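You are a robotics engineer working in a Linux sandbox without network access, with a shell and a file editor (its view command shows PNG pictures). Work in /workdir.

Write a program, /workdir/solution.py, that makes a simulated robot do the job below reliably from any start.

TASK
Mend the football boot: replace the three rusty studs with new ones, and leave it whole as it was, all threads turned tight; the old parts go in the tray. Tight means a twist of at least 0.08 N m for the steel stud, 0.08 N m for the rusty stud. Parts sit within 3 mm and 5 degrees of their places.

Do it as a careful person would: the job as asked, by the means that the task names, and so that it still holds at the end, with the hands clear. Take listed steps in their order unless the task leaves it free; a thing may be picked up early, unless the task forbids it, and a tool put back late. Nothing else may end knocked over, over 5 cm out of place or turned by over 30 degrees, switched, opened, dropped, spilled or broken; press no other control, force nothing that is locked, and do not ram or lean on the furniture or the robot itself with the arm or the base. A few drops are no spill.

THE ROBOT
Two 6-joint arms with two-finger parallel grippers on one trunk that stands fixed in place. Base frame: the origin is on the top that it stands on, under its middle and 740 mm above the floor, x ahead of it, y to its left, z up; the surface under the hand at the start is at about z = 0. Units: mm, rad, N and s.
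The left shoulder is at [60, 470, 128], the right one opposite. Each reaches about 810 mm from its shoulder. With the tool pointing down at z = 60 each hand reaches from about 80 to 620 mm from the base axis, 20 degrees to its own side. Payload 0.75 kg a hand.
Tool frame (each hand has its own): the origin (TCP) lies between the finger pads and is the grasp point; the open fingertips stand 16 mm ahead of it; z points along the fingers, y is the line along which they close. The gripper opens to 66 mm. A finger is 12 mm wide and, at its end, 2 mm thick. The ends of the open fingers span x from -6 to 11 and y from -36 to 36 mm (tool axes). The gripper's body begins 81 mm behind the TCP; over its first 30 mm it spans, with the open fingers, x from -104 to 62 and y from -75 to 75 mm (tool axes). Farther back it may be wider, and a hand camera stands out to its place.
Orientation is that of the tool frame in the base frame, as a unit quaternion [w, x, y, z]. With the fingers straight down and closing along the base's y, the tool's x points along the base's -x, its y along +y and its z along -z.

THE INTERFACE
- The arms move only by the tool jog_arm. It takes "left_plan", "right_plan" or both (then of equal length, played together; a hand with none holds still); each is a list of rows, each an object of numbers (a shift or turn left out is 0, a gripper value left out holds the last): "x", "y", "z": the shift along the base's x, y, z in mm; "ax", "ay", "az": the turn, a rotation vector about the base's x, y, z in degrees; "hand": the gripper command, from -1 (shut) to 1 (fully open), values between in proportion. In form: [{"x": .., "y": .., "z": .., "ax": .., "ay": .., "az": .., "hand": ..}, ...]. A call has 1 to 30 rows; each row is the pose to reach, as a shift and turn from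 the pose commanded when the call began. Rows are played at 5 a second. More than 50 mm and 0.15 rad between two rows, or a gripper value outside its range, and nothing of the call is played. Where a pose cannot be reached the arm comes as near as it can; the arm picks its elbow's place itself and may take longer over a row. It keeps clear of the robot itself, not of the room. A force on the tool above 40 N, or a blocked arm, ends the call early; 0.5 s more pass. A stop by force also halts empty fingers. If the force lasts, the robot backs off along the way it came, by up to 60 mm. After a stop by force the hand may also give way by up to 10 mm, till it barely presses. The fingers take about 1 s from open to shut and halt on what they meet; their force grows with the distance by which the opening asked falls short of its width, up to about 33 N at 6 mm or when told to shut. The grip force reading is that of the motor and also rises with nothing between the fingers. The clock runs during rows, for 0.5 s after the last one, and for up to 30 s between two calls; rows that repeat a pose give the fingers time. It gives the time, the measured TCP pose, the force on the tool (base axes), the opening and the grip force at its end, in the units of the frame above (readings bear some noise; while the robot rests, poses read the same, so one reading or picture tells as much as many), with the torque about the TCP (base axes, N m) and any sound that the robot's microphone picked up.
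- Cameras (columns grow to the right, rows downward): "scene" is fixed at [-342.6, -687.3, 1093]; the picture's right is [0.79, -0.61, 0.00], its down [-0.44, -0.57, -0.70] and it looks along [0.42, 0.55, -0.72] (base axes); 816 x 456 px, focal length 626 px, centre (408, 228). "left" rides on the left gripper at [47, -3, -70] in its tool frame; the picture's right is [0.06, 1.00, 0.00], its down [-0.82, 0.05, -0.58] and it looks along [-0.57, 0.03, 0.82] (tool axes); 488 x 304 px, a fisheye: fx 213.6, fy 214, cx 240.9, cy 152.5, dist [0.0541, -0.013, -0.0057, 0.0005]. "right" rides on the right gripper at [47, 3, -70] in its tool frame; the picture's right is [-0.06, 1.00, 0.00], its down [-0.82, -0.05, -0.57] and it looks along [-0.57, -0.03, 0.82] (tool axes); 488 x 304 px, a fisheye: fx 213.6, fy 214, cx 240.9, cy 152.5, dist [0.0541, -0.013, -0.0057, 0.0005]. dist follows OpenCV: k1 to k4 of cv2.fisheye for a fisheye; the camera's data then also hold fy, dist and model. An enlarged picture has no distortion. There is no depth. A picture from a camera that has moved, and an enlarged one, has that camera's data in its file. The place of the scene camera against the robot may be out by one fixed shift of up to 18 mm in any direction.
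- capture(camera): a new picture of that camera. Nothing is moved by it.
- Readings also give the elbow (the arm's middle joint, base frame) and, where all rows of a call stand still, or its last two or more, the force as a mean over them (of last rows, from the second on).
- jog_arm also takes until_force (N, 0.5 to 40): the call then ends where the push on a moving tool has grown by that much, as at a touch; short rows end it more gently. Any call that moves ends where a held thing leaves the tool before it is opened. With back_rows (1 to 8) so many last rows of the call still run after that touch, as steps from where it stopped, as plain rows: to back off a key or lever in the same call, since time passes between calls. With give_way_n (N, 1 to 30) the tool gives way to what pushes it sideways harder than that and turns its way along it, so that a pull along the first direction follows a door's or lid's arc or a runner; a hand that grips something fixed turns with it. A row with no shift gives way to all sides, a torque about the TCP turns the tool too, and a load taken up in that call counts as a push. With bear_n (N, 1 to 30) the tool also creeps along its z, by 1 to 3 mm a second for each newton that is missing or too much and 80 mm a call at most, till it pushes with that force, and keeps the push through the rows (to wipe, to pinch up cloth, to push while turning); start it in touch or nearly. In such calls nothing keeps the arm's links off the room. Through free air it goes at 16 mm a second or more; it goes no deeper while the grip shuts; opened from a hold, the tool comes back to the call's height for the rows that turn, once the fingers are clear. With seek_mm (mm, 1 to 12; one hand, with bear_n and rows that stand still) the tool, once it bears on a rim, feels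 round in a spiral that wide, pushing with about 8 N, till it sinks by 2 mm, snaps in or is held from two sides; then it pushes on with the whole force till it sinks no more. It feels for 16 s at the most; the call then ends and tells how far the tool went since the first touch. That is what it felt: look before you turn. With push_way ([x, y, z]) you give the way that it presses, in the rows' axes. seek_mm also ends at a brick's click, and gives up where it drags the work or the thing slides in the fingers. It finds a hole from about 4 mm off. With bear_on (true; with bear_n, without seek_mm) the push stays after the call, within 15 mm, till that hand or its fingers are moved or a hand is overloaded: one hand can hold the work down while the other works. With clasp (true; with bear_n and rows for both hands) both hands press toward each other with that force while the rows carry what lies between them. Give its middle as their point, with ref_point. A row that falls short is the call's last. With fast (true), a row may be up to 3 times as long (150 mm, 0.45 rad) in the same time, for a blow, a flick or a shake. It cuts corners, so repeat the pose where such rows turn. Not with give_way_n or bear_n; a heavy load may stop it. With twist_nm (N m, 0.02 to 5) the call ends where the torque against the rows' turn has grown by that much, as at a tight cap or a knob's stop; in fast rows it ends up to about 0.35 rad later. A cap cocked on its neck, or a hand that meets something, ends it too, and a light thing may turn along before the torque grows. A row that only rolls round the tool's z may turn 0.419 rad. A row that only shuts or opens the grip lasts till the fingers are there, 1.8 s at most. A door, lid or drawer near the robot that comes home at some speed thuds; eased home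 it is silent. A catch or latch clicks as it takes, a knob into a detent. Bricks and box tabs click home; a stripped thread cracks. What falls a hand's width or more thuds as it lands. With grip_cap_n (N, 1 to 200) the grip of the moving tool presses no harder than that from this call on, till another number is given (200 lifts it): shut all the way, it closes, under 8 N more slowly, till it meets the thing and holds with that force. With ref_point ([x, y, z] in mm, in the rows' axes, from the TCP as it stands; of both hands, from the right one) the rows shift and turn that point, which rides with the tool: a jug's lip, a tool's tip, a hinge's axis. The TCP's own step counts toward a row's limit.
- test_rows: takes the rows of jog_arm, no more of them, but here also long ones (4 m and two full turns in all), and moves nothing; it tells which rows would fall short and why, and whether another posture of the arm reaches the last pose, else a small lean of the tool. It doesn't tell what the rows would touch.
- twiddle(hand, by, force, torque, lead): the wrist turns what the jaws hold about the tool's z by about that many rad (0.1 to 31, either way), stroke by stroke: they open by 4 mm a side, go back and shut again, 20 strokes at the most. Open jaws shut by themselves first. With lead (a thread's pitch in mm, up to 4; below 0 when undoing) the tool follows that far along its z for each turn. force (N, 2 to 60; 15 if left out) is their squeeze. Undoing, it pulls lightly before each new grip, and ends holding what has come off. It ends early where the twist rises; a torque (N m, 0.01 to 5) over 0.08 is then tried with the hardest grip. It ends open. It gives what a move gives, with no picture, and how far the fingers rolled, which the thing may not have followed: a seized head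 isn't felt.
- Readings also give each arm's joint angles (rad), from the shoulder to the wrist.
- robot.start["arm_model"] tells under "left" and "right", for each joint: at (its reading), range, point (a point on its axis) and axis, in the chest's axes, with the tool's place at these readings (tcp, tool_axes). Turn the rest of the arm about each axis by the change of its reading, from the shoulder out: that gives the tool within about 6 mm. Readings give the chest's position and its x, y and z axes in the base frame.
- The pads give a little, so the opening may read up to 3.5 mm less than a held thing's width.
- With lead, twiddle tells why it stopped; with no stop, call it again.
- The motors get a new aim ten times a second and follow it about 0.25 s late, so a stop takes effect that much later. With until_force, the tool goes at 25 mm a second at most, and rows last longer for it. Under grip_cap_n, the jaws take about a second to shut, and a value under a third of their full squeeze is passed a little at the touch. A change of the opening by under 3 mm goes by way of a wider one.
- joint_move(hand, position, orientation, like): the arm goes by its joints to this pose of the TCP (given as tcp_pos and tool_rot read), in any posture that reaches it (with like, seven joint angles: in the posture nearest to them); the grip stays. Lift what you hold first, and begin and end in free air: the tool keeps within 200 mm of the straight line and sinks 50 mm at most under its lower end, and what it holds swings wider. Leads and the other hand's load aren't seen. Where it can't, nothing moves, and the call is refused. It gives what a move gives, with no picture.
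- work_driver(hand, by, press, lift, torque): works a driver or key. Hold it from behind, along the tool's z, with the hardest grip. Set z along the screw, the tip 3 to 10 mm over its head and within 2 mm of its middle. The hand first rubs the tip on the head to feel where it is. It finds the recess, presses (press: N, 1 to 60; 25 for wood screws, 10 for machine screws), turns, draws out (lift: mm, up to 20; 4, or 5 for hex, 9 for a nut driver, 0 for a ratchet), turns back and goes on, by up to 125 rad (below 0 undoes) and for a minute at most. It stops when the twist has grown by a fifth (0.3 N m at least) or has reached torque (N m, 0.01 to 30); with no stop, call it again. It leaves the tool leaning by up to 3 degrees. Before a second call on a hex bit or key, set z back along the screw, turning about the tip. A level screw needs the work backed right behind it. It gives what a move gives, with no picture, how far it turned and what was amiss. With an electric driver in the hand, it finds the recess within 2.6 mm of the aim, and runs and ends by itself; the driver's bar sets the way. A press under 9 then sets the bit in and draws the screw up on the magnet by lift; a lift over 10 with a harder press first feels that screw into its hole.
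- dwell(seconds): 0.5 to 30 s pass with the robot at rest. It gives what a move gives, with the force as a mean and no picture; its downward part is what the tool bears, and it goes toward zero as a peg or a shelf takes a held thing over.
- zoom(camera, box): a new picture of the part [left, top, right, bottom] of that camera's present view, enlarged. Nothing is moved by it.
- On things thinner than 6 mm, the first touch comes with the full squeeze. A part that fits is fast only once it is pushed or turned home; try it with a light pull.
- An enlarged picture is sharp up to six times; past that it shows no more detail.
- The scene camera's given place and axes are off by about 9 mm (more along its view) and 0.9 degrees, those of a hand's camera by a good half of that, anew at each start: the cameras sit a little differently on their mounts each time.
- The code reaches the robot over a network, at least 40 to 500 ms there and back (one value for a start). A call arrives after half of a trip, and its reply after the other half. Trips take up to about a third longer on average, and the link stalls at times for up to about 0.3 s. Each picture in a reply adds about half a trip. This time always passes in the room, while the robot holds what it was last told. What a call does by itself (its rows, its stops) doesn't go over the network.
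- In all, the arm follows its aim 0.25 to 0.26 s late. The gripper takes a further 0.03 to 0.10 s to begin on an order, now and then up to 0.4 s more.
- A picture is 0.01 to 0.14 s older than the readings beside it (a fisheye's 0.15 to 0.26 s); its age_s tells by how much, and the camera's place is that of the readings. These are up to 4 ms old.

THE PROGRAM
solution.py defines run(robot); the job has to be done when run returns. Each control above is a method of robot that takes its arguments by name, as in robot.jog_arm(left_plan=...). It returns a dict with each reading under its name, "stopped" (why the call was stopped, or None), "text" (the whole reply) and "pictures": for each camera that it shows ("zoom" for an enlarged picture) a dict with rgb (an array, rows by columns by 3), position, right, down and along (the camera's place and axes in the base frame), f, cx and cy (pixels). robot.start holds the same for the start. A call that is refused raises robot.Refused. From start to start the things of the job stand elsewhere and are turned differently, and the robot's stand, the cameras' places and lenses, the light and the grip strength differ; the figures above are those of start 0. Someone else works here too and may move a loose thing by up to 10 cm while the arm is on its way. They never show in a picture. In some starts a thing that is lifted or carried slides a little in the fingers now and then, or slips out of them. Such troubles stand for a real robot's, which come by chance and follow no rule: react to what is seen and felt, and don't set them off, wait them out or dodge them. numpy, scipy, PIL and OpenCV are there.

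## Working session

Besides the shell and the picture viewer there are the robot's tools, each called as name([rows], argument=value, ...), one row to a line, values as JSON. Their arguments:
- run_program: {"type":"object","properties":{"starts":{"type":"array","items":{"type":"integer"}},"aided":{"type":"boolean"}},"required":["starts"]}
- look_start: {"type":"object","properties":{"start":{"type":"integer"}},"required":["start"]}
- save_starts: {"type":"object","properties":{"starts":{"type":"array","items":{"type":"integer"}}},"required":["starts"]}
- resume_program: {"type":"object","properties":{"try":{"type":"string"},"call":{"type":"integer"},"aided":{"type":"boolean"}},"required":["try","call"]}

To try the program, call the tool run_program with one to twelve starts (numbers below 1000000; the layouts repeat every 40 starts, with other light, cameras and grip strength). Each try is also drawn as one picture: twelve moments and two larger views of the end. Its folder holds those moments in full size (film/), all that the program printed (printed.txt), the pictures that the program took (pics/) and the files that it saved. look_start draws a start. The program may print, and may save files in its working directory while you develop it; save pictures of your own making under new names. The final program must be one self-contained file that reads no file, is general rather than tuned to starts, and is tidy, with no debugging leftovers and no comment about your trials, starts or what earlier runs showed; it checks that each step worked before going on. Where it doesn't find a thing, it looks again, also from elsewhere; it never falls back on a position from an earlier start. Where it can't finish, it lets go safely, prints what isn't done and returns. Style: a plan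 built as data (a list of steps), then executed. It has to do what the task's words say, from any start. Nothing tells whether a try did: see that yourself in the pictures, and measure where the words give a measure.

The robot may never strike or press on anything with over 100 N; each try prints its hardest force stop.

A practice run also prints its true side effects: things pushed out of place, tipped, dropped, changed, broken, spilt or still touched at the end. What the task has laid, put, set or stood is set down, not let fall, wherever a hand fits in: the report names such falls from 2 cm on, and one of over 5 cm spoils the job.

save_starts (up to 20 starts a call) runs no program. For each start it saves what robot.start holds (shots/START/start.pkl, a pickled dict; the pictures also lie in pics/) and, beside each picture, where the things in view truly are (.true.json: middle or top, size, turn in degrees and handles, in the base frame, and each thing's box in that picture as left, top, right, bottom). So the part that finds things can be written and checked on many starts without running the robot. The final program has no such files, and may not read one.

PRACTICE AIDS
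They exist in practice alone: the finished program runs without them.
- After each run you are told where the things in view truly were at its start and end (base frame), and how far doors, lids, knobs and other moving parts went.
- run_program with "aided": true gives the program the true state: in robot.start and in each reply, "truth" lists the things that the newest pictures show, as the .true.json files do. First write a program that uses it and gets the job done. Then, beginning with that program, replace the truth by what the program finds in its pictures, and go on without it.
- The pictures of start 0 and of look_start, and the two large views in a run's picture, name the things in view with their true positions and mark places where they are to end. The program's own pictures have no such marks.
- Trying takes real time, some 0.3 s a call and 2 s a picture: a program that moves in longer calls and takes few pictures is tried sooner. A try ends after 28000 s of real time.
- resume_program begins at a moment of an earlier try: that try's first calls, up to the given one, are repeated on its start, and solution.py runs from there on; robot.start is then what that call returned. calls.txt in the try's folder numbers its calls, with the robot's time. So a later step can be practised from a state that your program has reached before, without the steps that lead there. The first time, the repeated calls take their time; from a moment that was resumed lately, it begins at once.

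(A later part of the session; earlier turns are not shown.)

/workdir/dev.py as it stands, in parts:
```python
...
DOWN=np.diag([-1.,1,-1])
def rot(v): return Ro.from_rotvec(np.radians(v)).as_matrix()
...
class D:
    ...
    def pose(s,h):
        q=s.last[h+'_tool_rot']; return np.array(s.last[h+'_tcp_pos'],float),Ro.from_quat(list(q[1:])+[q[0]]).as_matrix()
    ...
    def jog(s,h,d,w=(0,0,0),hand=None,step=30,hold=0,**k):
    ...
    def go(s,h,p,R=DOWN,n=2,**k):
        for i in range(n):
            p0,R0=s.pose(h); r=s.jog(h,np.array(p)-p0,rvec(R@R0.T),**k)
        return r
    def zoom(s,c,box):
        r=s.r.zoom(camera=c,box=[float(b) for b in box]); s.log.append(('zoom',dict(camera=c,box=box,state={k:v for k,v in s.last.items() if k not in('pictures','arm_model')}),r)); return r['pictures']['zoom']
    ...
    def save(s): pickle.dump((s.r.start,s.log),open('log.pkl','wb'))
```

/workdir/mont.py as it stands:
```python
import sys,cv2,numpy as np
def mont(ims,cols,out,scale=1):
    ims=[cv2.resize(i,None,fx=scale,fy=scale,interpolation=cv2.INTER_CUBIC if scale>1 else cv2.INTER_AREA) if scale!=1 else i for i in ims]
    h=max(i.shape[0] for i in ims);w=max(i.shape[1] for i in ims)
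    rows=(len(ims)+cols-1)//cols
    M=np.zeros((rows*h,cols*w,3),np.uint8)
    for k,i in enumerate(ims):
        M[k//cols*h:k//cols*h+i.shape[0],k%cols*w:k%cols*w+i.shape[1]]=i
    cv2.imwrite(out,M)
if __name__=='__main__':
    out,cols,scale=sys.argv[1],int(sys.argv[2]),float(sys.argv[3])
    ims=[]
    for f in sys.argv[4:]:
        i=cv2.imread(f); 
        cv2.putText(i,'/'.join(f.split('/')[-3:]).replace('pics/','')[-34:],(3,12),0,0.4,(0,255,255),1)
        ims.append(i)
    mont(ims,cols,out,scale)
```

```bash
cd /workdir; head -24 runs/005_start1/printed.txt | cut -c1-200; ls runs/005_start1; python3 mont.py v/a.png 3 1 runs/005_start1/pics/*zoom*.png
```

```text
/workdir/runs/005_start1
 t 2.8 p [ 199.2 -250.2  279.7] tilt [ 0.    0.   -0.23] F [1.1, 1.3, 1.4] M [-0.09, 0.05, -0.01] w 66.0 0.1 None
hand t 4.4 p [ 199.  -250.2  279.5] tilt [-0.23 -0.11  0.  ] F [1.3, 1.5, 2.0] M [-0.03, 0.03, -0.01] w 66.0 0.0 None
hand t 7.0 p [ 198.7 -250.3  279.4] tilt [-0.11 -0.11  0.11] F [0.6, 1.8, 1.6] M [-0.08, -0.01, 0.01] w 42.9 0.1 None
hand t 9.8 p [ 198.5 -250.4  279.3] tilt [-0.11  0.    0.11] F [1.7, 1.9, 0.5] M [-0.08, 0.03, 0.03] w 19.8 0.0 None
hand t 12.1 p [ 198.4 -250.3  279.2] tilt [0.   0.   0.11] F [0.0, 0.5, 1.1] M [-0.09, 0.01, -0.03] w 0.0 26.0 None
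hand t 15.0 p [ 198.7 -250.5  279.1] tilt [-0.11 -0.11  0.  ] F [0.1, 1.8, 0.7] M [-0.1, -0.02, -0.03] w 66.1 0.0 None
0 1 [ 0.7 -0.4 -0.3] [-0.11 -0.11  0.11] [-0.3, -0.7, -1.0]
0 1 [ 0.6 -0.3  0.1] [ 0.   -0.11  0.11] [0.5, -0.1, -0.4]
0 1 [ 1.1 -0.7  0.2] [ 0.   -0.11  0.11] [-0.9, -1.0, -1.7]
0 1 [0.2 0.  0.1] [ 0.   -0.11  0.11] [0.0, -1.7, -1.4]
0 1 [ 0.9 -0.1 -0.1] [ 0.   -0.11  0.11] [-1.0, -1.6, -2.5]
0 1 [ 1.6 -0.7 -0.2] [ 0.   -0.11  0.  ] [-1.3, -1.1, -1.2]
0 -1 [0.1 0.1 0.2] [ 0.   -0.11  0.  ] [-0.2, -1.8, -1.4]
0 -1 [-0.4  0.4  0.1] [ 0.   -0.11  0.  ] [-0.9, -1.7, -1.9]
0 -1 [-0.3  0.3  0.1] [ 0.   -0.11  0.  ] [-0.2, -1.1, -1.2]
0 -1 [-0.6  0.4  0.3] [ 0.11 -0.11  0.  ] [-0.4, 0.0, 0.0]
0 -1 [-1.2  0.5 -0.2] [ 0.11 -0.11  0.  ] [0.8, 1.2, 0.6]
0 -1 [-1.2  0.9  0. ] [ 0.11 -0.11  0.  ] [1.8, 2.0, 1.3]
0 -1 [-0.9  0.6  0. ] [ 0.11 -0.11  0.  ] [1.3, 2.3, 1.3]
0 -1 [-0.1 -0.1 -0.1] [ 0.   -0.11  0.  ] [0.2, 1.6, 1.3]
0 2 [ 0.2 -0.2  0. ] [ 0.   -0.11  0.11] [0.5, 0.0, -0.4]
0 2 [ 1.6 -1.1 -0.1] [ 0.   -0.11  0.11] [-0.1, 1.2, 0.7]
0 2 [ 1.6 -1.2  0.2] [ 0.11 -0.11  0.  ] [-1.2, -0.2, -0.3]
calls.txt
film
film.png
log.pkl
pics
printed.txt
solution.py
```

View /workdir/v/a.png

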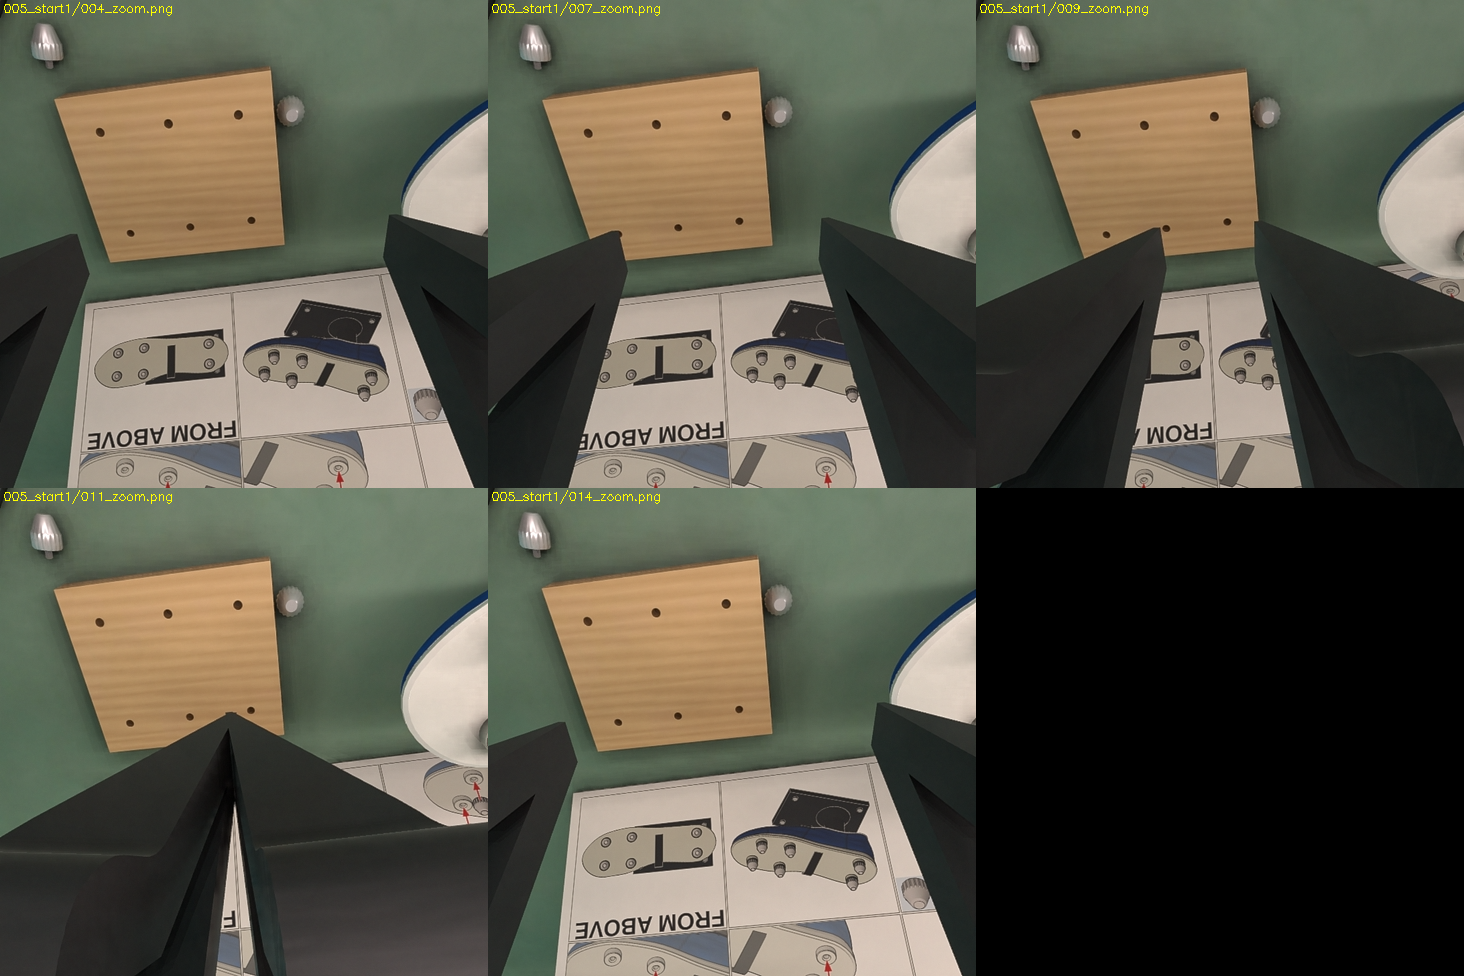

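```bash
cd /workdir; cat >> dev.py <<'E'
def fish(pic,P):
    v=np.array([pic['right'],pic['down'],pic['along']])@(np.array(P,float)-pic['position'])
    if 'dist' not in pic: return np.array([pic['cx']+pic['f']*v[0]/v[2],pic['cy']+pic['f']*v[1]/v[2]])
    r=np.hypot(v[0],v[1]);t=np.arctan2(r,v[2]);k=pic['dist'];td=t*(1+k[0]*t**2+k[1]*t**4+k[2]*t**6+k[3]*t**8)
    return np.array([pic['cx']+pic['f']*td*v[0]/r,pic['cy']+pic['fy']*td*v[1]/r])
def handcam(d,h):
    p0=d.r.start['pictures'][h];q=d.r.start[h+'_tool_rot'];R0=Ro.from_quat(list(q[1:])+[q[0]]).as_matrix()
    p,R=d.pose(h);M=R@R0.T;o=dict(p0)
    for k in('right','down','along'):o[k]=M@p0[k]
    o['position']=p+M@(p0['position']-np.array(d.r.start[h+'_tcp_pos']));return o
def look(d,h,P,half):
    pic=d.r.start['pictures']['scene'] if h=='scene' else handcam(d,h)
    u=fish(pic,P);W,H=pic['rgb'].shape[1::-1]
    hx=half*(W/H if h=='scene' else 1)
    u=np.clip(u,[hx,half],[W-hx,H-half])
    return d.zoom(h,[u[0]-hx,u[1]-half,u[0]+hx,u[1]+half])
E
cat > solution.py <<'E'
import sys,os; sys.path.insert(0,'/workdir')
from dev import *
def run(robot):
    d=D(robot);h='right'
    sc=robot.start['pictures']['scene']
    rng=np.random.default_rng(0)
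    # finger shape
    for yaw,tilt in ((40,0),(-50,0),(40,-37)):
        d.go(h,[240,-120,260],rot([0,0,yaw])@rot([0,tilt,0])@DOWN,hand=1)
        p,R=d.pose(h)
        look(d,'scene',p-20*R[:,2],45)
        look(d,'scene',p-80*R[:,2],110)
    for i in range(24):
        yaw=rng.uniform(-60,120);tilt=rng.uniform(0,25) if i%2 else 0;ta=rng.uniform(0,6.28)
        R=rot([tilt*np.cos(ta),tilt*np.sin(ta),0])@rot([0,0,yaw])@DOWN
        p=np.array([240,-70,rng.uniform(215,290)])+np.r_[rng.uniform(-30,30),rng.uniform(-60,40),0]
        d.go(h,p,R)
        look(d,h,[240,-45,150],130)
    d.save()
E
```

```text
(no output)
```

run_program(starts=[1])

```text
start 1: the program ran to its end; ended at 126 s after 84 calls; force stops 0; side effects: none; picture: runs/006_start1/film.png
truly, at the start (base frame, mm): steel stud middle [219.0, 60.0, 164.0], turned -90.0 degrees; steel stud middle [165.0, -383.0, 10.0], turned 77.0 degrees; steel stud middle [224.0, -223.0, 13.0], turned 12.0 degrees; steel stud middle [268.0, -75.0, 164.0], turned -90.0 degrees; steel stud middle [218.0, -130.0, 164.0], turned -90.0 degrees; steel stud middle [125.0, -188.0, 13.0], turned 91.0 degrees; rusty stud middle [261.0, 60.0, 164.0], turned -90.0 degrees; rusty stud middle [213.0, -75.0, 164.0], turned -90.0 degrees; rusty stud middle [267.0, -130.0, 164.0], turned -90.0 degrees; scrap tray top [221.0, 183.0, 4.0], turned 6.0 degrees; leaflet middle [465.0, -217.0, 133.0], turned -88.0 degrees; tray middle [221.0, 183.0, 14.0], turned 6.0 degrees
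truly, at the end (base frame, mm): steel stud middle [219.0, 60.0, 164.0], turned -90.0 degrees; steel stud middle [165.0, -383.0, 10.0], turned 77.0 degrees; steel stud middle [224.0, -223.0, 13.0], turned 12.0 degrees; steel stud middle [268.0, -75.0, 164.0], turned -90.0 degrees; steel stud middle [218.0, -130.0, 164.0], turned -90.0 degrees; steel stud middle [125.0, -188.0, 13.0], turned 91.0 degrees; rusty stud middle [261.0, 60.0, 164.0], turned -90.0 degrees; rusty stud middle [213.0, -75.0, 164.0], turned -90.0 degrees; rusty stud middle [267.0, -130.0, 164.0], turned -90.0 degrees; scrap tray top [221.0, 183.0, 4.0], turned 6.0 degrees; leaflet middle [465.0, -217.0, 133.0], turned -88.0 degrees; tray middle [221.0, 183.0, 14.0], turned 6.0 degrees
```

```bash
cd /workdir; F=(runs/006_start1/pics/*zoom*.png); python3 mont.py v/a.png 2 1 ${F[@]:0:6}; python3 mont.py v/b.png 4 0.8 ${F[@]:6:12}
```

```text
(no output)
```

View /workdir/v/a.png

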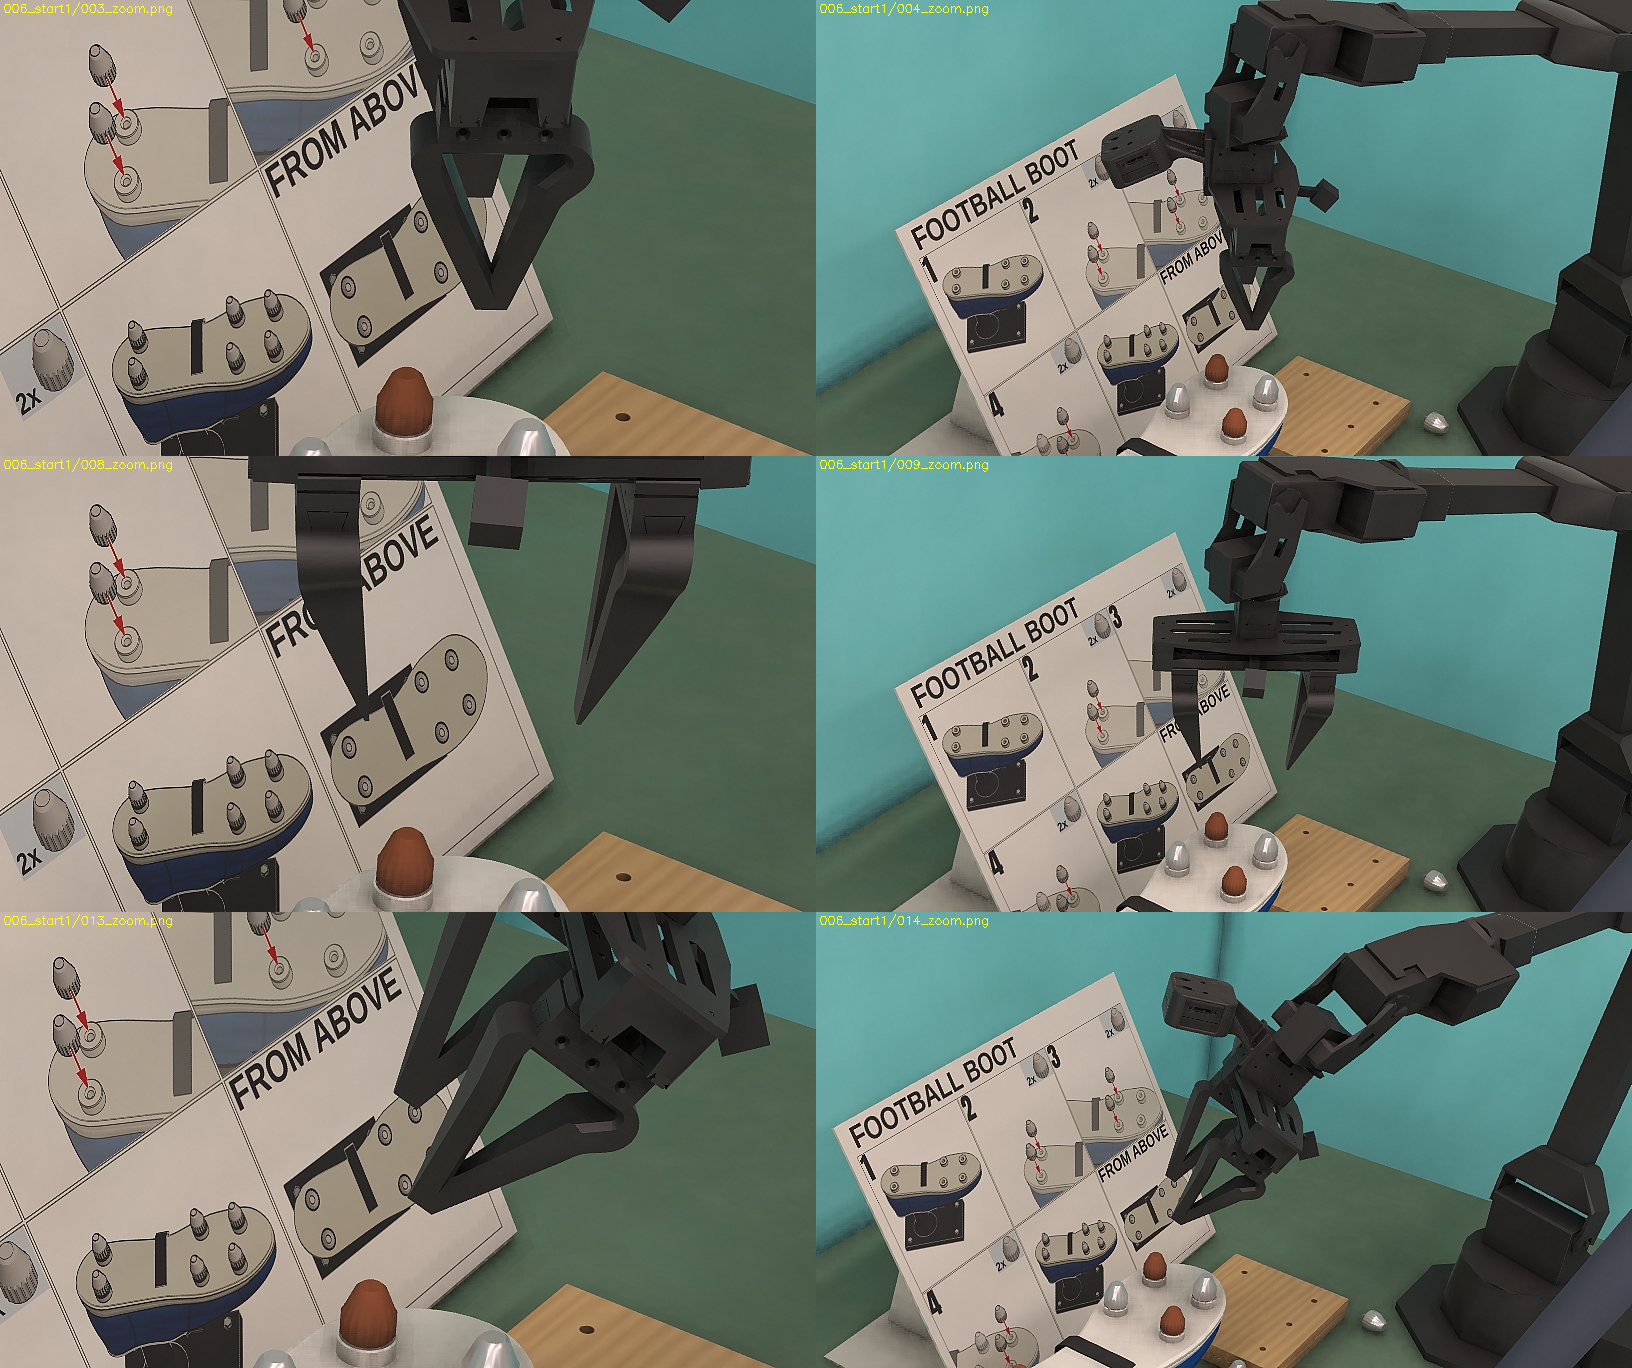

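View /workdir/v/b.png

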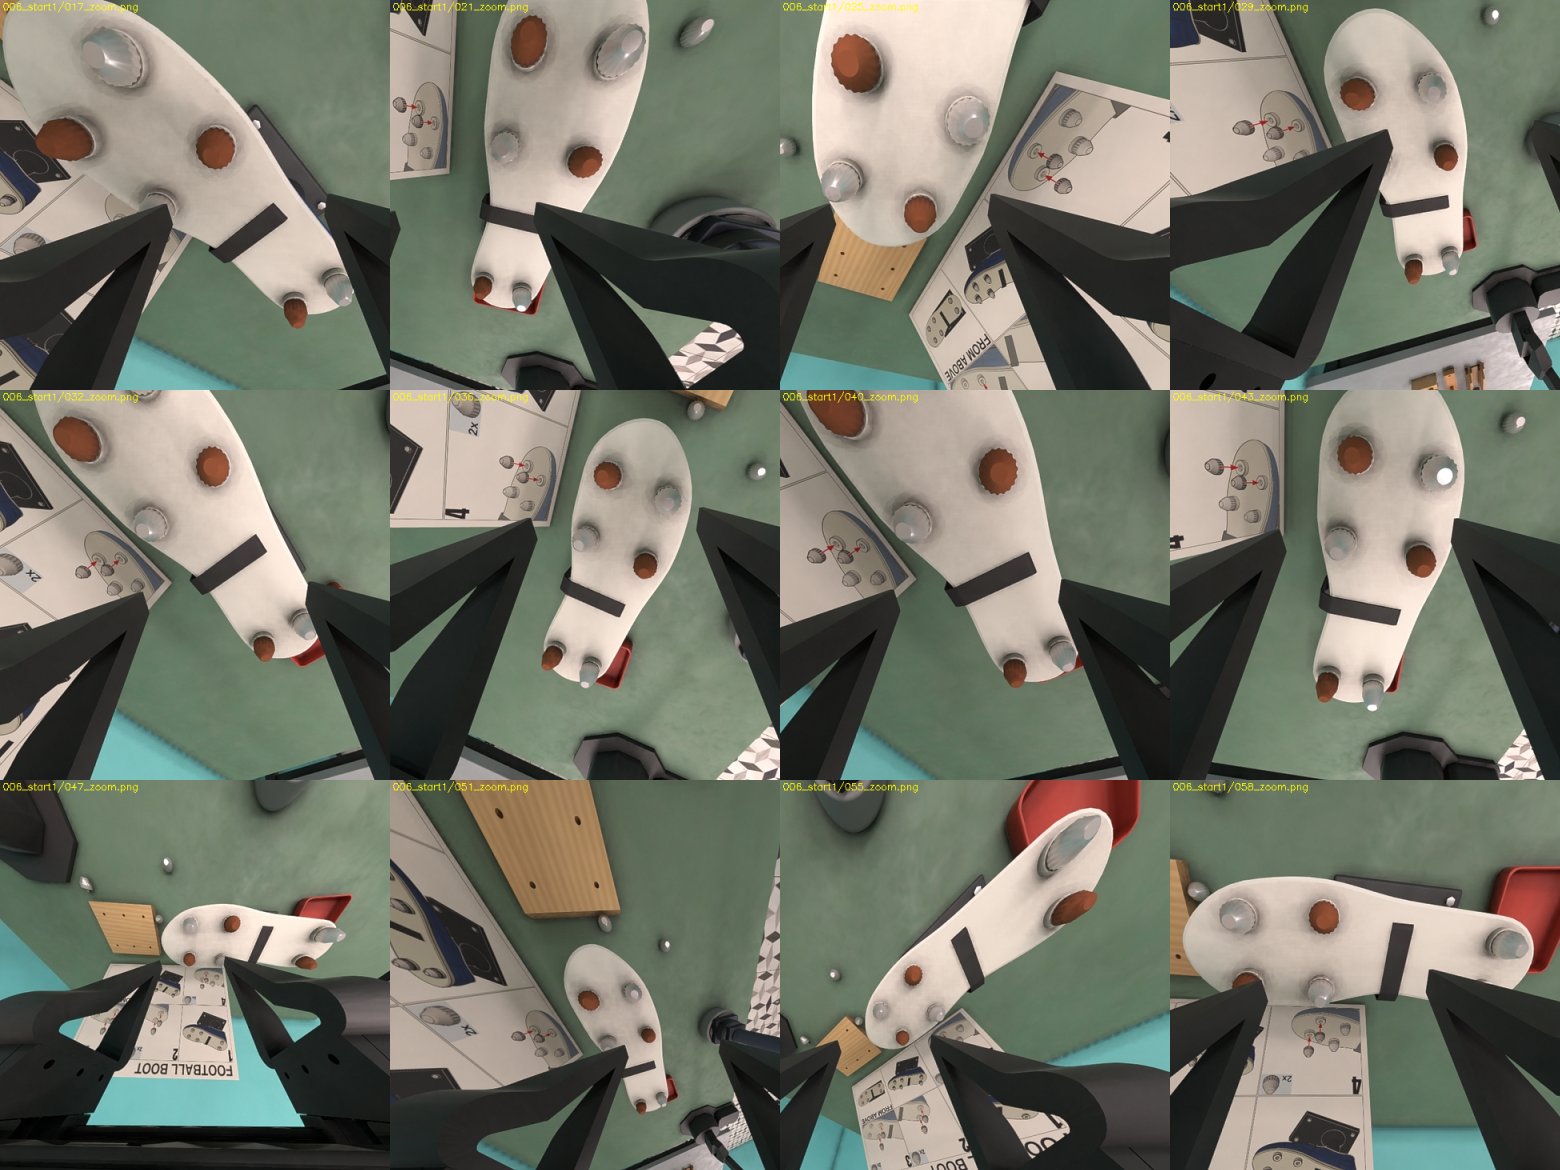

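```bash
cd /workdir; cat > solution.py <<'E'
import sys,os; sys.path.insert(0,'/workdir')
from dev import *
def run(robot):
    d=D(robot)
    for h,s in(('right',-1),('left',1)):
        d.go(h,[300,s*520,250],rot([0,0,s*70])@DOWN)
        for hand in (1,0.3,-0.4):
            d.jog(h,[0,0,0],hand=hand,hold=3)
            p,R=d.pose(h);w=d.last[h+'_width']
            d.zoom(h,[110,40,374,304])
            for q in(-1,1): look(d,h,p+R@[0,q*w/2,8],40)
    d.save()
E
```

```text
(no output)
```

run_program(starts=[4])

```text
start 4: the program ran to its end; ended at 28 s after 28 calls; force stops 0; side effects: none; picture: runs/007_start4/film.png
truly, at the start (base frame, mm): steel stud middle [169.0, 110.0, 164.0], turned -90.0 degrees; steel stud middle [89.0, -241.0, 13.0], turned -80.0 degrees; steel stud middle [290.0, -162.0, 13.0], turned 42.0 degrees; steel stud middle [218.0, -25.0, 164.0], turned -90.0 degrees; steel stud middle [168.0, -80.0, 164.0], turned -90.0 degrees; steel stud middle [98.0, -86.0, 13.0], turned -125.0 degrees; rusty stud middle [211.0, 110.0, 164.0], turned -90.0 degrees; rusty stud middle [163.0, -25.0, 164.0], turned -90.0 degrees; rusty stud middle [217.0, -80.0, 164.0], turned -90.0 degrees; scrap tray top [233.0, 302.0, 4.0], turned -73.0 degrees; tray middle [233.0, 302.0, 14.0], turned -73.0 degrees; leaflet middle [479.0, -218.0, 133.0], turned -97.0 degrees
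truly, at the end (base frame, mm): steel stud middle [169.0, 110.0, 164.0], turned -90.0 degrees; steel stud middle [89.0, -241.0, 13.0], turned -80.0 degrees; steel stud middle [290.0, -162.0, 13.0], turned 42.0 degrees; steel stud middle [218.0, -25.0, 164.0], turned -90.0 degrees; steel stud middle [168.0, -80.0, 164.0], turned -90.0 degrees; steel stud middle [98.0, -86.0, 13.0], turned -125.0 degrees; rusty stud middle [211.0, 110.0, 164.0], turned -90.0 degrees; rusty stud middle [163.0, -25.0, 164.0], turned -90.0 degrees; rusty stud middle [217.0, -80.0, 164.0], turned -90.0 degrees; scrap tray top [233.0, 302.0, 4.0], turned -73.0 degrees; tray middle [233.0, 302.0, 14.0], turned -73.0 degrees; leaflet middle [479.0, -218.0, 133.0], turned -97.0 degrees
```

```bash
cd /workdir; F=(runs/007_start4/pics/*zoom*.png); python3 mont.py v/a.png 3 1 ${F[@]:0:9}
```

```text
(no output)
```

View /workdir/v/a.png

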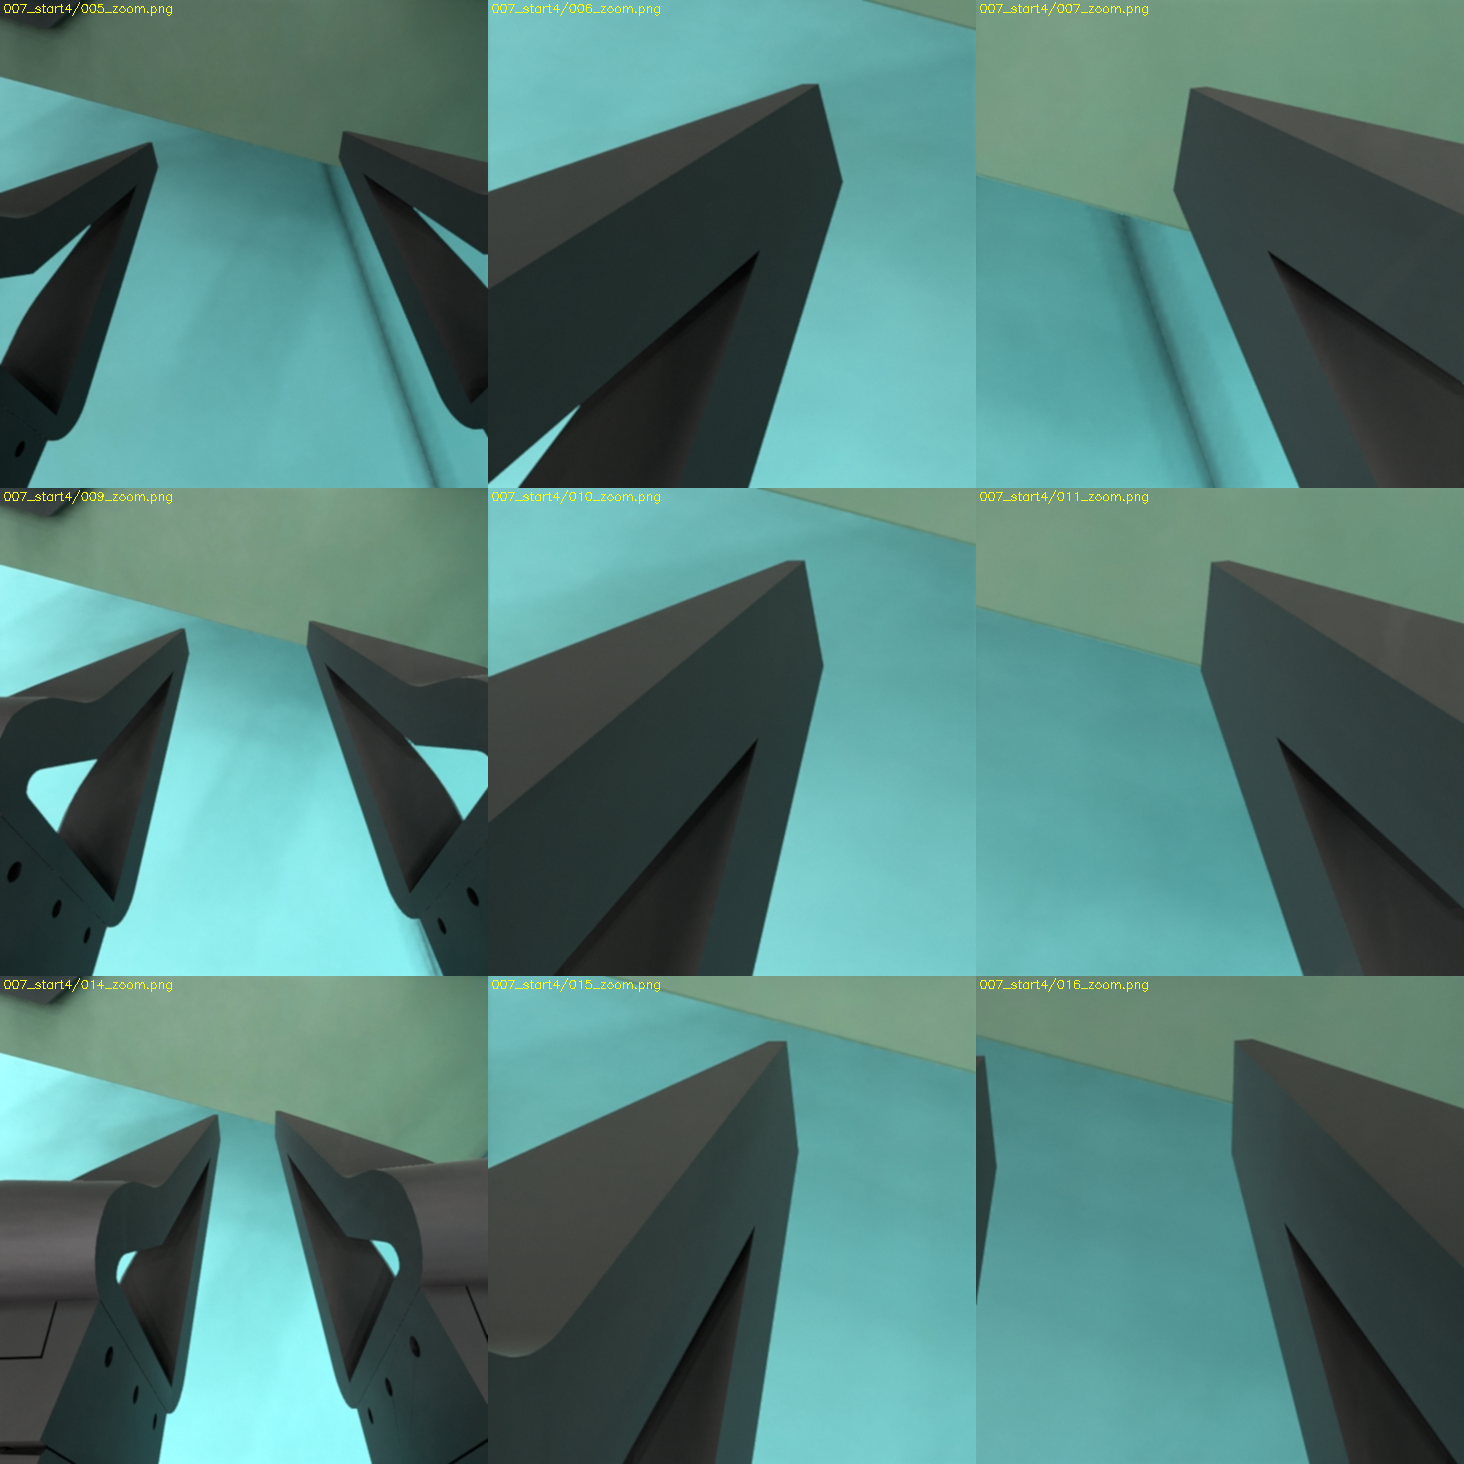

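```bash
cd /workdir; cat > tri.py <<'E'
from dev import *
from scipy.optimize import least_squares
st,log=pickle.load(open('runs/007_start4/log.pkl','rb'))
Z=[(k['state'],r['pictures']['zoom']) for n,k,r in log if n=='zoom']
obs={1:(-1,[(331,84),(355,182),(271,251)]),2:(1,[(214,88),(198,190),(292,251)]),4:(-1,[(317,72.5),(335.5,177),(270,250)]),5:(1,[(235,74),(225,182),(301,249)]),7:(-1,[(298,65),(310.5,175),(267,249)]),8:(1,[(258.5,64),(256,178),(309,247)])}
Rc=np.array([[-0.0605,0.998,0],[0,0,0],[-0.5736,-0.0347,0.818]]);Rc[1]=np.cross(Rc[2],Rc[0]);U,_,V=np.linalg.svd(Rc);Rc=U@V
print(Rc*100)
for i in range(9): print(Z[i][1]['f'],Z[i][1]['cx'],Z[i][1]['cy'],Z[i][0]['right_width'])
def res(x):
    o=[]
    R=Rc@rot([x[0],0,x[1]]);c=np.array([47,x[2],-70])
    for i,(s,pts) in obs.items():
        w=Z[i][0]['right_width'];p=Z[i][1]
        for j,u in enumerate(pts):
            P=x[3+3*j:6+3*j].copy();P[1]=s*(P[1]+w/2)
            v=R@(P-c);o+=[p['cx']+p['f']*v[0]/v[2]-u[0],p['cy']+p['f']*v[1]/v[2]-u[1]]
    return o
r=least_squares(res,[0,0,3,6,0,16,-6,0,16,0,0,0]);print(r.x,r.fun)
E
python3 tri.py
```

```text
[[ -6.05  99.82  -0.  ]
 [-81.68  -4.95 -57.48]
 [-57.38  -3.47  81.83]]
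288.6 241.1 198.2 66.1
1125.4 678.1 303.8 66.1
1123.9 -181.0 349.5 66.1
288.6 241.1 198.2 43.1
1202.2 550.8 314.7 43.1
1205.7 -47.8 346.9 43.1
288.6 241.1 198.2 20.0
1251.2 399.4 324.9 20.0
1255.0 110.0 340.7 20.0
[ 0.39  0.19 -0.17  6.97 -0.03 24.15 -2.87 -0.13 23.85  0.74  1.75  6.2 ] [-0.14 -0.15  0.49 -0.15  0.83 -0.19 -0.56 -0.04  0.06 -0.2   0.29 -0.56 -1.11 -0.45 -0.16  0.45 -0.59  0.08 -0.2   0.26  0.6   0.78  0.32 -0.05 -0.01 -0.72  0.49 -0.29  0.19  0.22 -0.33  1.17  0.12
 -0.65 -0.24  0.39]
```

```bash
cd /workdir; cat > tri2.py <<'E'
from dev import *
import cv2
from scipy.optimize import least_squares
from scipy.ndimage import map_coordinates, gaussian_filter
st,log=pickle.load(open('runs/007_start4/log.pkl','rb'))
Z=[(k['state'],r['pictures']['zoom']) for n,k,r in log if n=='zoom']
def mount(h):
    s=1 if h=='left' else -1
    Rc=np.array([[s*0.0605,0.998,0],[0,0,0],[-0.5736,s*0.0347,0.818]]);Rc[1]=np.cross(Rc[2],Rc[0]);U,_,V=np.linalg.svd(Rc);return U@V,np.array([47,-3.*s,-70])
def proj(p,v):
    if 'dist' not in p: return np.c_[p['cx']+p['f']*v[:,0]/v[:,2],p['cy']+p['f']*v[:,1]/v[:,2]]
    r=np.hypot(v[:,0],v[:,1]);t=np.arctan2(r,v[:,2]);k=p['dist'];td=t*(1+k[0]*t**2+k[1]*t**4+k[2]*t**6+k[3]*t**8)
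    return np.c_[p['cx']+p['f']*td*v[:,0]/r,p['cy']+p['fy']*td*v[:,1]/r]
def edges(g,w):
    hw,ct,bx,cx,cy=g
    P=[];T=[]
    for s in(-1,1):
        for a,b,n in(((hw,0,16),(-hw,0,16),6),((-hw,0,16),(-hw-bx*40,0,-24),14),((hw,ct,16),(hw+cx*25,ct+cy*25,-9),14)):
            a=np.array(a)*[1,s,1]+[0,s*w/2,0];b=np.array(b)*[1,s,1]+[0,s*w/2,0]
            t=np.linspace(.12,.88,n)[:,None];P.append(a+(b-a)*t);T.append(np.tile((b-a)/np.linalg.norm(b-a),(n,1))*(s if b[0]<a[0] else -s))
    return np.vstack(P),np.vstack(T)
def pr(p,h,x,P):
    R,c=mount(h);R=R@rot(x[3:6]);return proj(p,(P-c-x[:3])@R.T)
def search(p,u,n,rg):
    im=gaussian_filter(np.log(p['rgb'].astype(float).mean(2)+10),0.7);t=np.arange(-rg,rg+.01,.25)
    q=u[:,None]+n[:,None]*t[None,:,None];v=map_coordinates(im,[q[...,1]-.5,q[...,0]-.5],order=1,cval=np.nan)
    g=np.nan_to_num(v[:,4:]-v[:,:-4]);k=g.argmax(1);return u+n*t[k+2][:,None],g.max(1)>0.15
def match(p,h,x,g,w,rg):
    P,T=edges(g,w);u=pr(p,h,x,P);t=pr(p,h,x,P+T*.1)-u;t/=np.linalg.norm(t,axis=1)[:,None];n=np.c_[t[:,1],-t[:,0]]*-1
    m,ok=search(p,u,n,rg);return m,n,ok
if __name__=='__main__':
    g=np.array([5,1.4,.3,.4,.35]);X={'right':np.array([-2,-3,-8.,0,0,0]),'left':np.zeros(6)}
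    h='right';S=Z[:9];x=X[h]
    for rg in(40,20,10,5,3,3):
        M=[match(p,h,x,g,s[h+'_width'],rg) for s,p in S]
        def res(y):
            return np.concatenate([(((pr(p,h,y[:6],edges(y[6:],s[h+'_width'])[0])-m)*n).sum(1))[ok] for (s,p),(m,n,ok) in zip(S,M)]+[y[3:6]*[1,30,1]])
        r=least_squares(res,np.r_[x,g],loss='soft_l1',f_scale=.5);x=r.x[:6];g=r.x[6:];print(x,np.round(g*100),np.median(abs(r.fun)),len(r.fun))
    print(list(g))
    for h in('left','right'):
        A=[]
        for k in range(40):
            p=pickle.load(open(f'shots/{k}/start.pkl','rb'))['pictures'][h];best=None
            for x0 in ([0,0,0],[4,0,0],[-4,0,0],[0,4,0],[0,-4,0],[0,0,5],[0,0,-5]):
                x=np.r_[x0,0,0,0.]
                for rg in(12,8,4,2):
                    m,n,ok=match(p,h,x,g,66,rg);P=edges(g,66)[0]
                    r=least_squares(lambda y:np.r_[((pr(p,h,y,P)-m)*n).sum(1)[ok],y[3:]*.5],x,loss='cauchy',f_scale=.5);x=r.x
                sc=(abs(r.fun[:-3])<.5).sum()
                if best is None or sc>best[0]:best=(sc,x)
            A.append(np.r_[best[1],best[0]])
        A=np.array(A);print(h,A[:8],A.mean(0),A.std(0),A.min(0),A.max(0),sep='\n')
E
python3 tri2.py
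```

```text
[-2.15 -3.61 -8.15  0.5   0.    0.51] [470. 589.  14.  18. 115.] 0.5748663017408098 364
[-3.66 -3.88 -8.15  0.6   0.    0.63] [  647. -2191.    15.    25.   -44.] 0.6949840009312804 308
[ 9.46 -2.92 -8.14  0.32 -0.    0.13] [ -669. -2191.    16.    25.   -44.] 0.9630825211229024 216
[102.58  -1.84  -4.85  -0.02  -0.    -0.37] [ -9925. -28246.     17.   1969.   2664.] 0.9751823240829918 163
[ 53.2   -1.58 100.13  -0.03  -0.    -0.55] [ -3198. -28246.     17.   1969.   2664.] 0.5487492434642396 102
[ 53.19  -1.57 100.1   -0.     0.     0.  ] [ -3196. -28246.     17.   1983.   2655.] 1.360239776216538e-07 4
[np.float64(-31.96412287756371), np.float64(-282.4645829052533), np.float64(0.1688222965920477), np.float64(19.831304009211472), np.float64(26.545362946825023)]
left
[[ -0.73  -4.96   8.19  -0.26  -0.25   0.04   5.  ]
 [ 30.98   1.24   1.04  -0.89  -0.26   0.09  11.  ]
 [ 19.15   0.1    7.36   1.24   0.36  -0.08   9.  ]
 [  0.79  -1.07  -6.56   1.14   0.67  -0.07   5.  ]
 [ 24.81   3.76  -6.31  -0.45   0.86   0.06  25.  ]
 [170.14   3.58  24.78  -0.     0.     0.     1.  ]
 [ -3.59   0.4   -2.31  -0.1   -0.38   0.07   4.  ]
 [ 10.93  -1.54   0.64   0.    -0.     0.     3.  ]]
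[-4.48  3.87 10.69  0.31 -0.75  0.09  6.1 ]
[58.69 12.63 25.6   1.33  3.86  0.56  4.79]
[-276.77  -14.27   -6.88   -1.16  -24.32   -0.73    0.  ]
[170.14  67.6  138.57   7.53   0.86   3.06  25.  ]
right
[[ 16.45   2.27  26.87   0.13  18.24   0.34  17.  ]
 [ 20.49   0.17  23.41   1.37  19.16   0.01  17.  ]
 [-18.39  -1.21  -8.43  -0.12 -13.67   0.29   6.  ]
 [ -8.59  -1.54 -11.44   2.07  -0.13  -0.     4.  ]
 [ 10.88  -1.04  -3.48   0.    -0.    -0.     4.  ]
 [-13.29   4.19  -0.37  -0.36   0.52  -4.53   6.  ]
 [ 11.33   8.26   3.35  -0.04   6.87   0.01  11.  ]
 [ -1.35   5.15   7.59  -4.06  -0.17  -0.69   6.  ]]
[ 3.15  1.26  5.67 -0.17  0.66 -0.29  5.4 ]
[50.52  4.9  12.35  1.1   5.17  1.43  3.89]
[-81.05  -7.35 -11.44  -5.03 -13.67  -5.84   0.  ]
[285.05  22.97  62.22   2.07  19.16   2.65  17.  ]
```

```bash
cd /workdir; python3 - <<'E'
import re
s=open('tri2.py').read()
s=s.replace("T.append(np.tile((b-a)/np.linalg.norm(b-a),(n,1))*(s if b[0]<a[0] else -s))","T.append(np.tile((b-a)/np.linalg.norm(b-a),(n,1))*(-s if b[0]<a[0] else s))")
s=s.replace("g=np.array([5,1.4,.3,.4,.35])","g=np.array([5,1.4,.2,.4,.3])")
s=s.replace("    print(list(g))","""    print(g.tolist())
    from mont import mont
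    ims=[]
    for s,p in S[:3]:
        im=p['rgb'][...,::-1].copy()
        for u in pr(p,h,x,edges(g,s[h+'_width'])[0]): cv2.circle(im,tuple(np.int32(u)),2,(0,0,255),-1)
        ims.append(im)
    mont(ims,3,'v/a.png')""")
open('tri2.py','w').write(s)
E
python3 tri2.py
```

```text
[10.39 -5.62 95.82 -0.46  0.    1.87] [1059.  140.   12.   40.   30.] 3.1397108314661466 52
[10.39 -5.62 95.82  0.    0.    0.  ] [1059.  140.   12.   40.   30.] 2.6462435529907896e-11 3
[10.39 -5.62 95.82  0.    0.    0.  ] [1059.  140.   12.   40.   30.] 2.6462435529907896e-11 3
[10.39 -5.62 95.82  0.    0.    0.  ] [1059.  140.   12.   40.   30.] 2.6462435529907896e-11 3
[10.39 -5.62 95.82  0.    0.    0.  ] [1059.  140.   12.   40.   30.] 2.6462435529907896e-11 3
[10.39 -5.62 95.82  0.    0.    0.  ] [1059.  140.   12.   40.   30.] 2.6462435529907896e-11 3
[10.58846762809881, 1.399999999999996, 0.12332125534979425, 0.4, 0.3]
left
[[     1.53      1.81      9.53     -0.02      8.65     -0.02     15.  ]
 [   -17.7      -7.82      3.08      5.63     -0.35     -0.04      6.  ]
 [    -2.44     -8.13      0.32     -0.        0.       -0.        1.  ]
 [ 70720.1   29728.28 -59301.22      0.        0.       -0.       34.  ]
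 [    -0.45    -12.41     26.33      0.01      0.14      8.03      9.  ]
 [   -35.97     20.46     42.45      0.05      0.12      0.03      5.  ]
 [   -15.52     -7.68     39.33      0.54     -1.42     -0.03      8.  ]
 [    -5.56     21.21     41.43     -6.93      0.04      2.82     14.  ]]
[ 1.56e+08 -9.92e+07 -2.10e+08  6.25e-01 -3.72e-03  6.45e-02  1.18e+01]
[9.12e+08 6.72e+08 1.18e+09 2.70e+00 2.68e+00 2.05e+00 1.17e+01]
[-6.02e+01 -4.29e+09 -7.52e+09 -6.93e+00 -7.81e+00 -9.20e+00  0.00e+00]
[5.84e+09 3.06e+08 7.64e+01 1.02e+01 1.03e+01 8.03e+00 3.40e+01]
right
[[    4.78    -3.21    -6.01    -0.59     4.75    -0.34    18.  ]
 [    6.78    -4.66     4.97    -0.04     8.79     5.67    19.  ]
 [ 2047.86  1128.43 -4177.41    -0.      -0.02     0.      31.  ]
 [  -23.42   -13.35    22.33    -0.05   -10.66     0.92    13.  ]
 [  -24.12   -10.39    46.9      0.      -0.      -0.       3.  ]
 [   13.89     1.39   -19.81     0.23     5.99    -0.03     9.  ]
 [  -17.83    -1.77   -16.98     2.48   -12.2      0.26    19.  ]
 [   -6.72    -0.22    -2.22     0.26    -0.19    -2.63    19.  ]]
[ 112.66  128.34 -236.53   -0.43   -1.59   -0.42   14.28]
[ 529.63  652.47 1088.35    4.71    5.08    2.76    8.19]
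[  -59.76   -73.5  -5669.41   -16.64   -12.6    -12.64     1.  ]
[2743.03 4049.98   55.75   14.42    8.79    5.67   32.  ]
```

```bash
cd /workdir; python3 - <<'E'
s=open('tri2.py').read()
s=s.replace("n=np.c_[t[:,1],-t[:,0]]*-1","n=np.c_[t[:,1],-t[:,0]];I=np.c_[0*P[:,0],np.sign(P[:,1])*(w/2+1),0*P[:,0]+8];n*=np.sign(((u-pr(p,h,x,I))*n).sum(1))[:,None]")
open('tri2.py','w').write(s)
E
python3 tri2.py
```

```text
[-2.   -3.03 -8.19  0.23  0.    0.37] [489. 396.  13.  18. 135.] 0.6766848448527247 373
[-3.21 -2.87 -8.2   0.12  0.    0.39] [  599. -1695.    15.    44.  -220.] 0.7479167166453116 304
[-1.29 -2.62 -8.21  0.07  0.    0.21] [ 402.  722.   16.   54. -567.] 0.9712509949521457 224
[103.7   -2.58  -8.22   0.07  -0.     0.18] [ -10095. 1117153.      17.    2454. -127924.] 0.6638629087779344 214
[103.7   -2.58  -8.22   0.     0.     0.  ] [ -10095. 1117153.      17.    2454. -127924.] 6.16100559817516e-06 3
[103.7   -2.58  -8.22   0.     0.     0.  ] [ -10095. 1117153.      17.    2454. -127924.] 6.16100559817516e-06 3
[-100.94981931430074, 11171.527860406924, 0.17207885553967212, 24.537030263414845, -1279.235791785448]
left
[[  1.55   2.25   3.99   0.     0.09  -0.25   3.  ]
 [ -4.05   0.27  10.     0.     0.     0.     2.  ]
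 [  3.95  -5.69   2.46  -0.    -0.    -0.     1.  ]
 [  3.74  -4.65  10.04  -0.    -0.    -0.     2.  ]
 [  3.95   3.02   3.84   0.     0.     0.     2.  ]
 [ -0.08   5.7  -10.25  -0.     0.    -0.     2.  ]
 [-20.94  -1.54  10.8    0.    -0.     0.     1.  ]
 [ -4.01  -1.99   0.85   0.    -0.    -0.     1.  ]]
[-5.68 -0.22  4.87  0.    0.   -0.01  1.65]
[18.17  3.89  7.91  0.    0.01  0.04  0.65]
[-89.84  -8.   -13.15  -0.    -0.    -0.25   0.  ]
[ 4.02  9.38 21.67  0.    0.09  0.    3.  ]
right
[[ 91.73  10.68  81.04  -0.     0.     0.     2.  ]
 [-32.8    5.63  12.91  -0.     0.17   1.13   3.  ]
 [-45.02  -1.78  11.9   -0.     0.    -0.     2.  ]
 [  3.31  -3.35   3.88   0.    -0.     0.     2.  ]
 [ -0.03   3.68   1.58  -0.     0.    -0.     1.  ]
 [-51.5    1.28   2.5   -0.    -0.    -0.     2.  ]
 [-34.38  23.69  74.69   0.     0.     0.     1.  ]
 [-44.38   1.12  19.8    0.     0.     0.     3.  ]]
[ 0.89 -0.5  15.26 -0.02 -0.02  0.08  1.98]
[31.85 10.4  25.13  0.13  0.22  0.25  0.96]
[-51.5  -33.81 -15.8   -0.8   -1.36  -0.     1.  ]
[91.73 23.69 83.6   0.02  0.35  1.13  5.  ]
```

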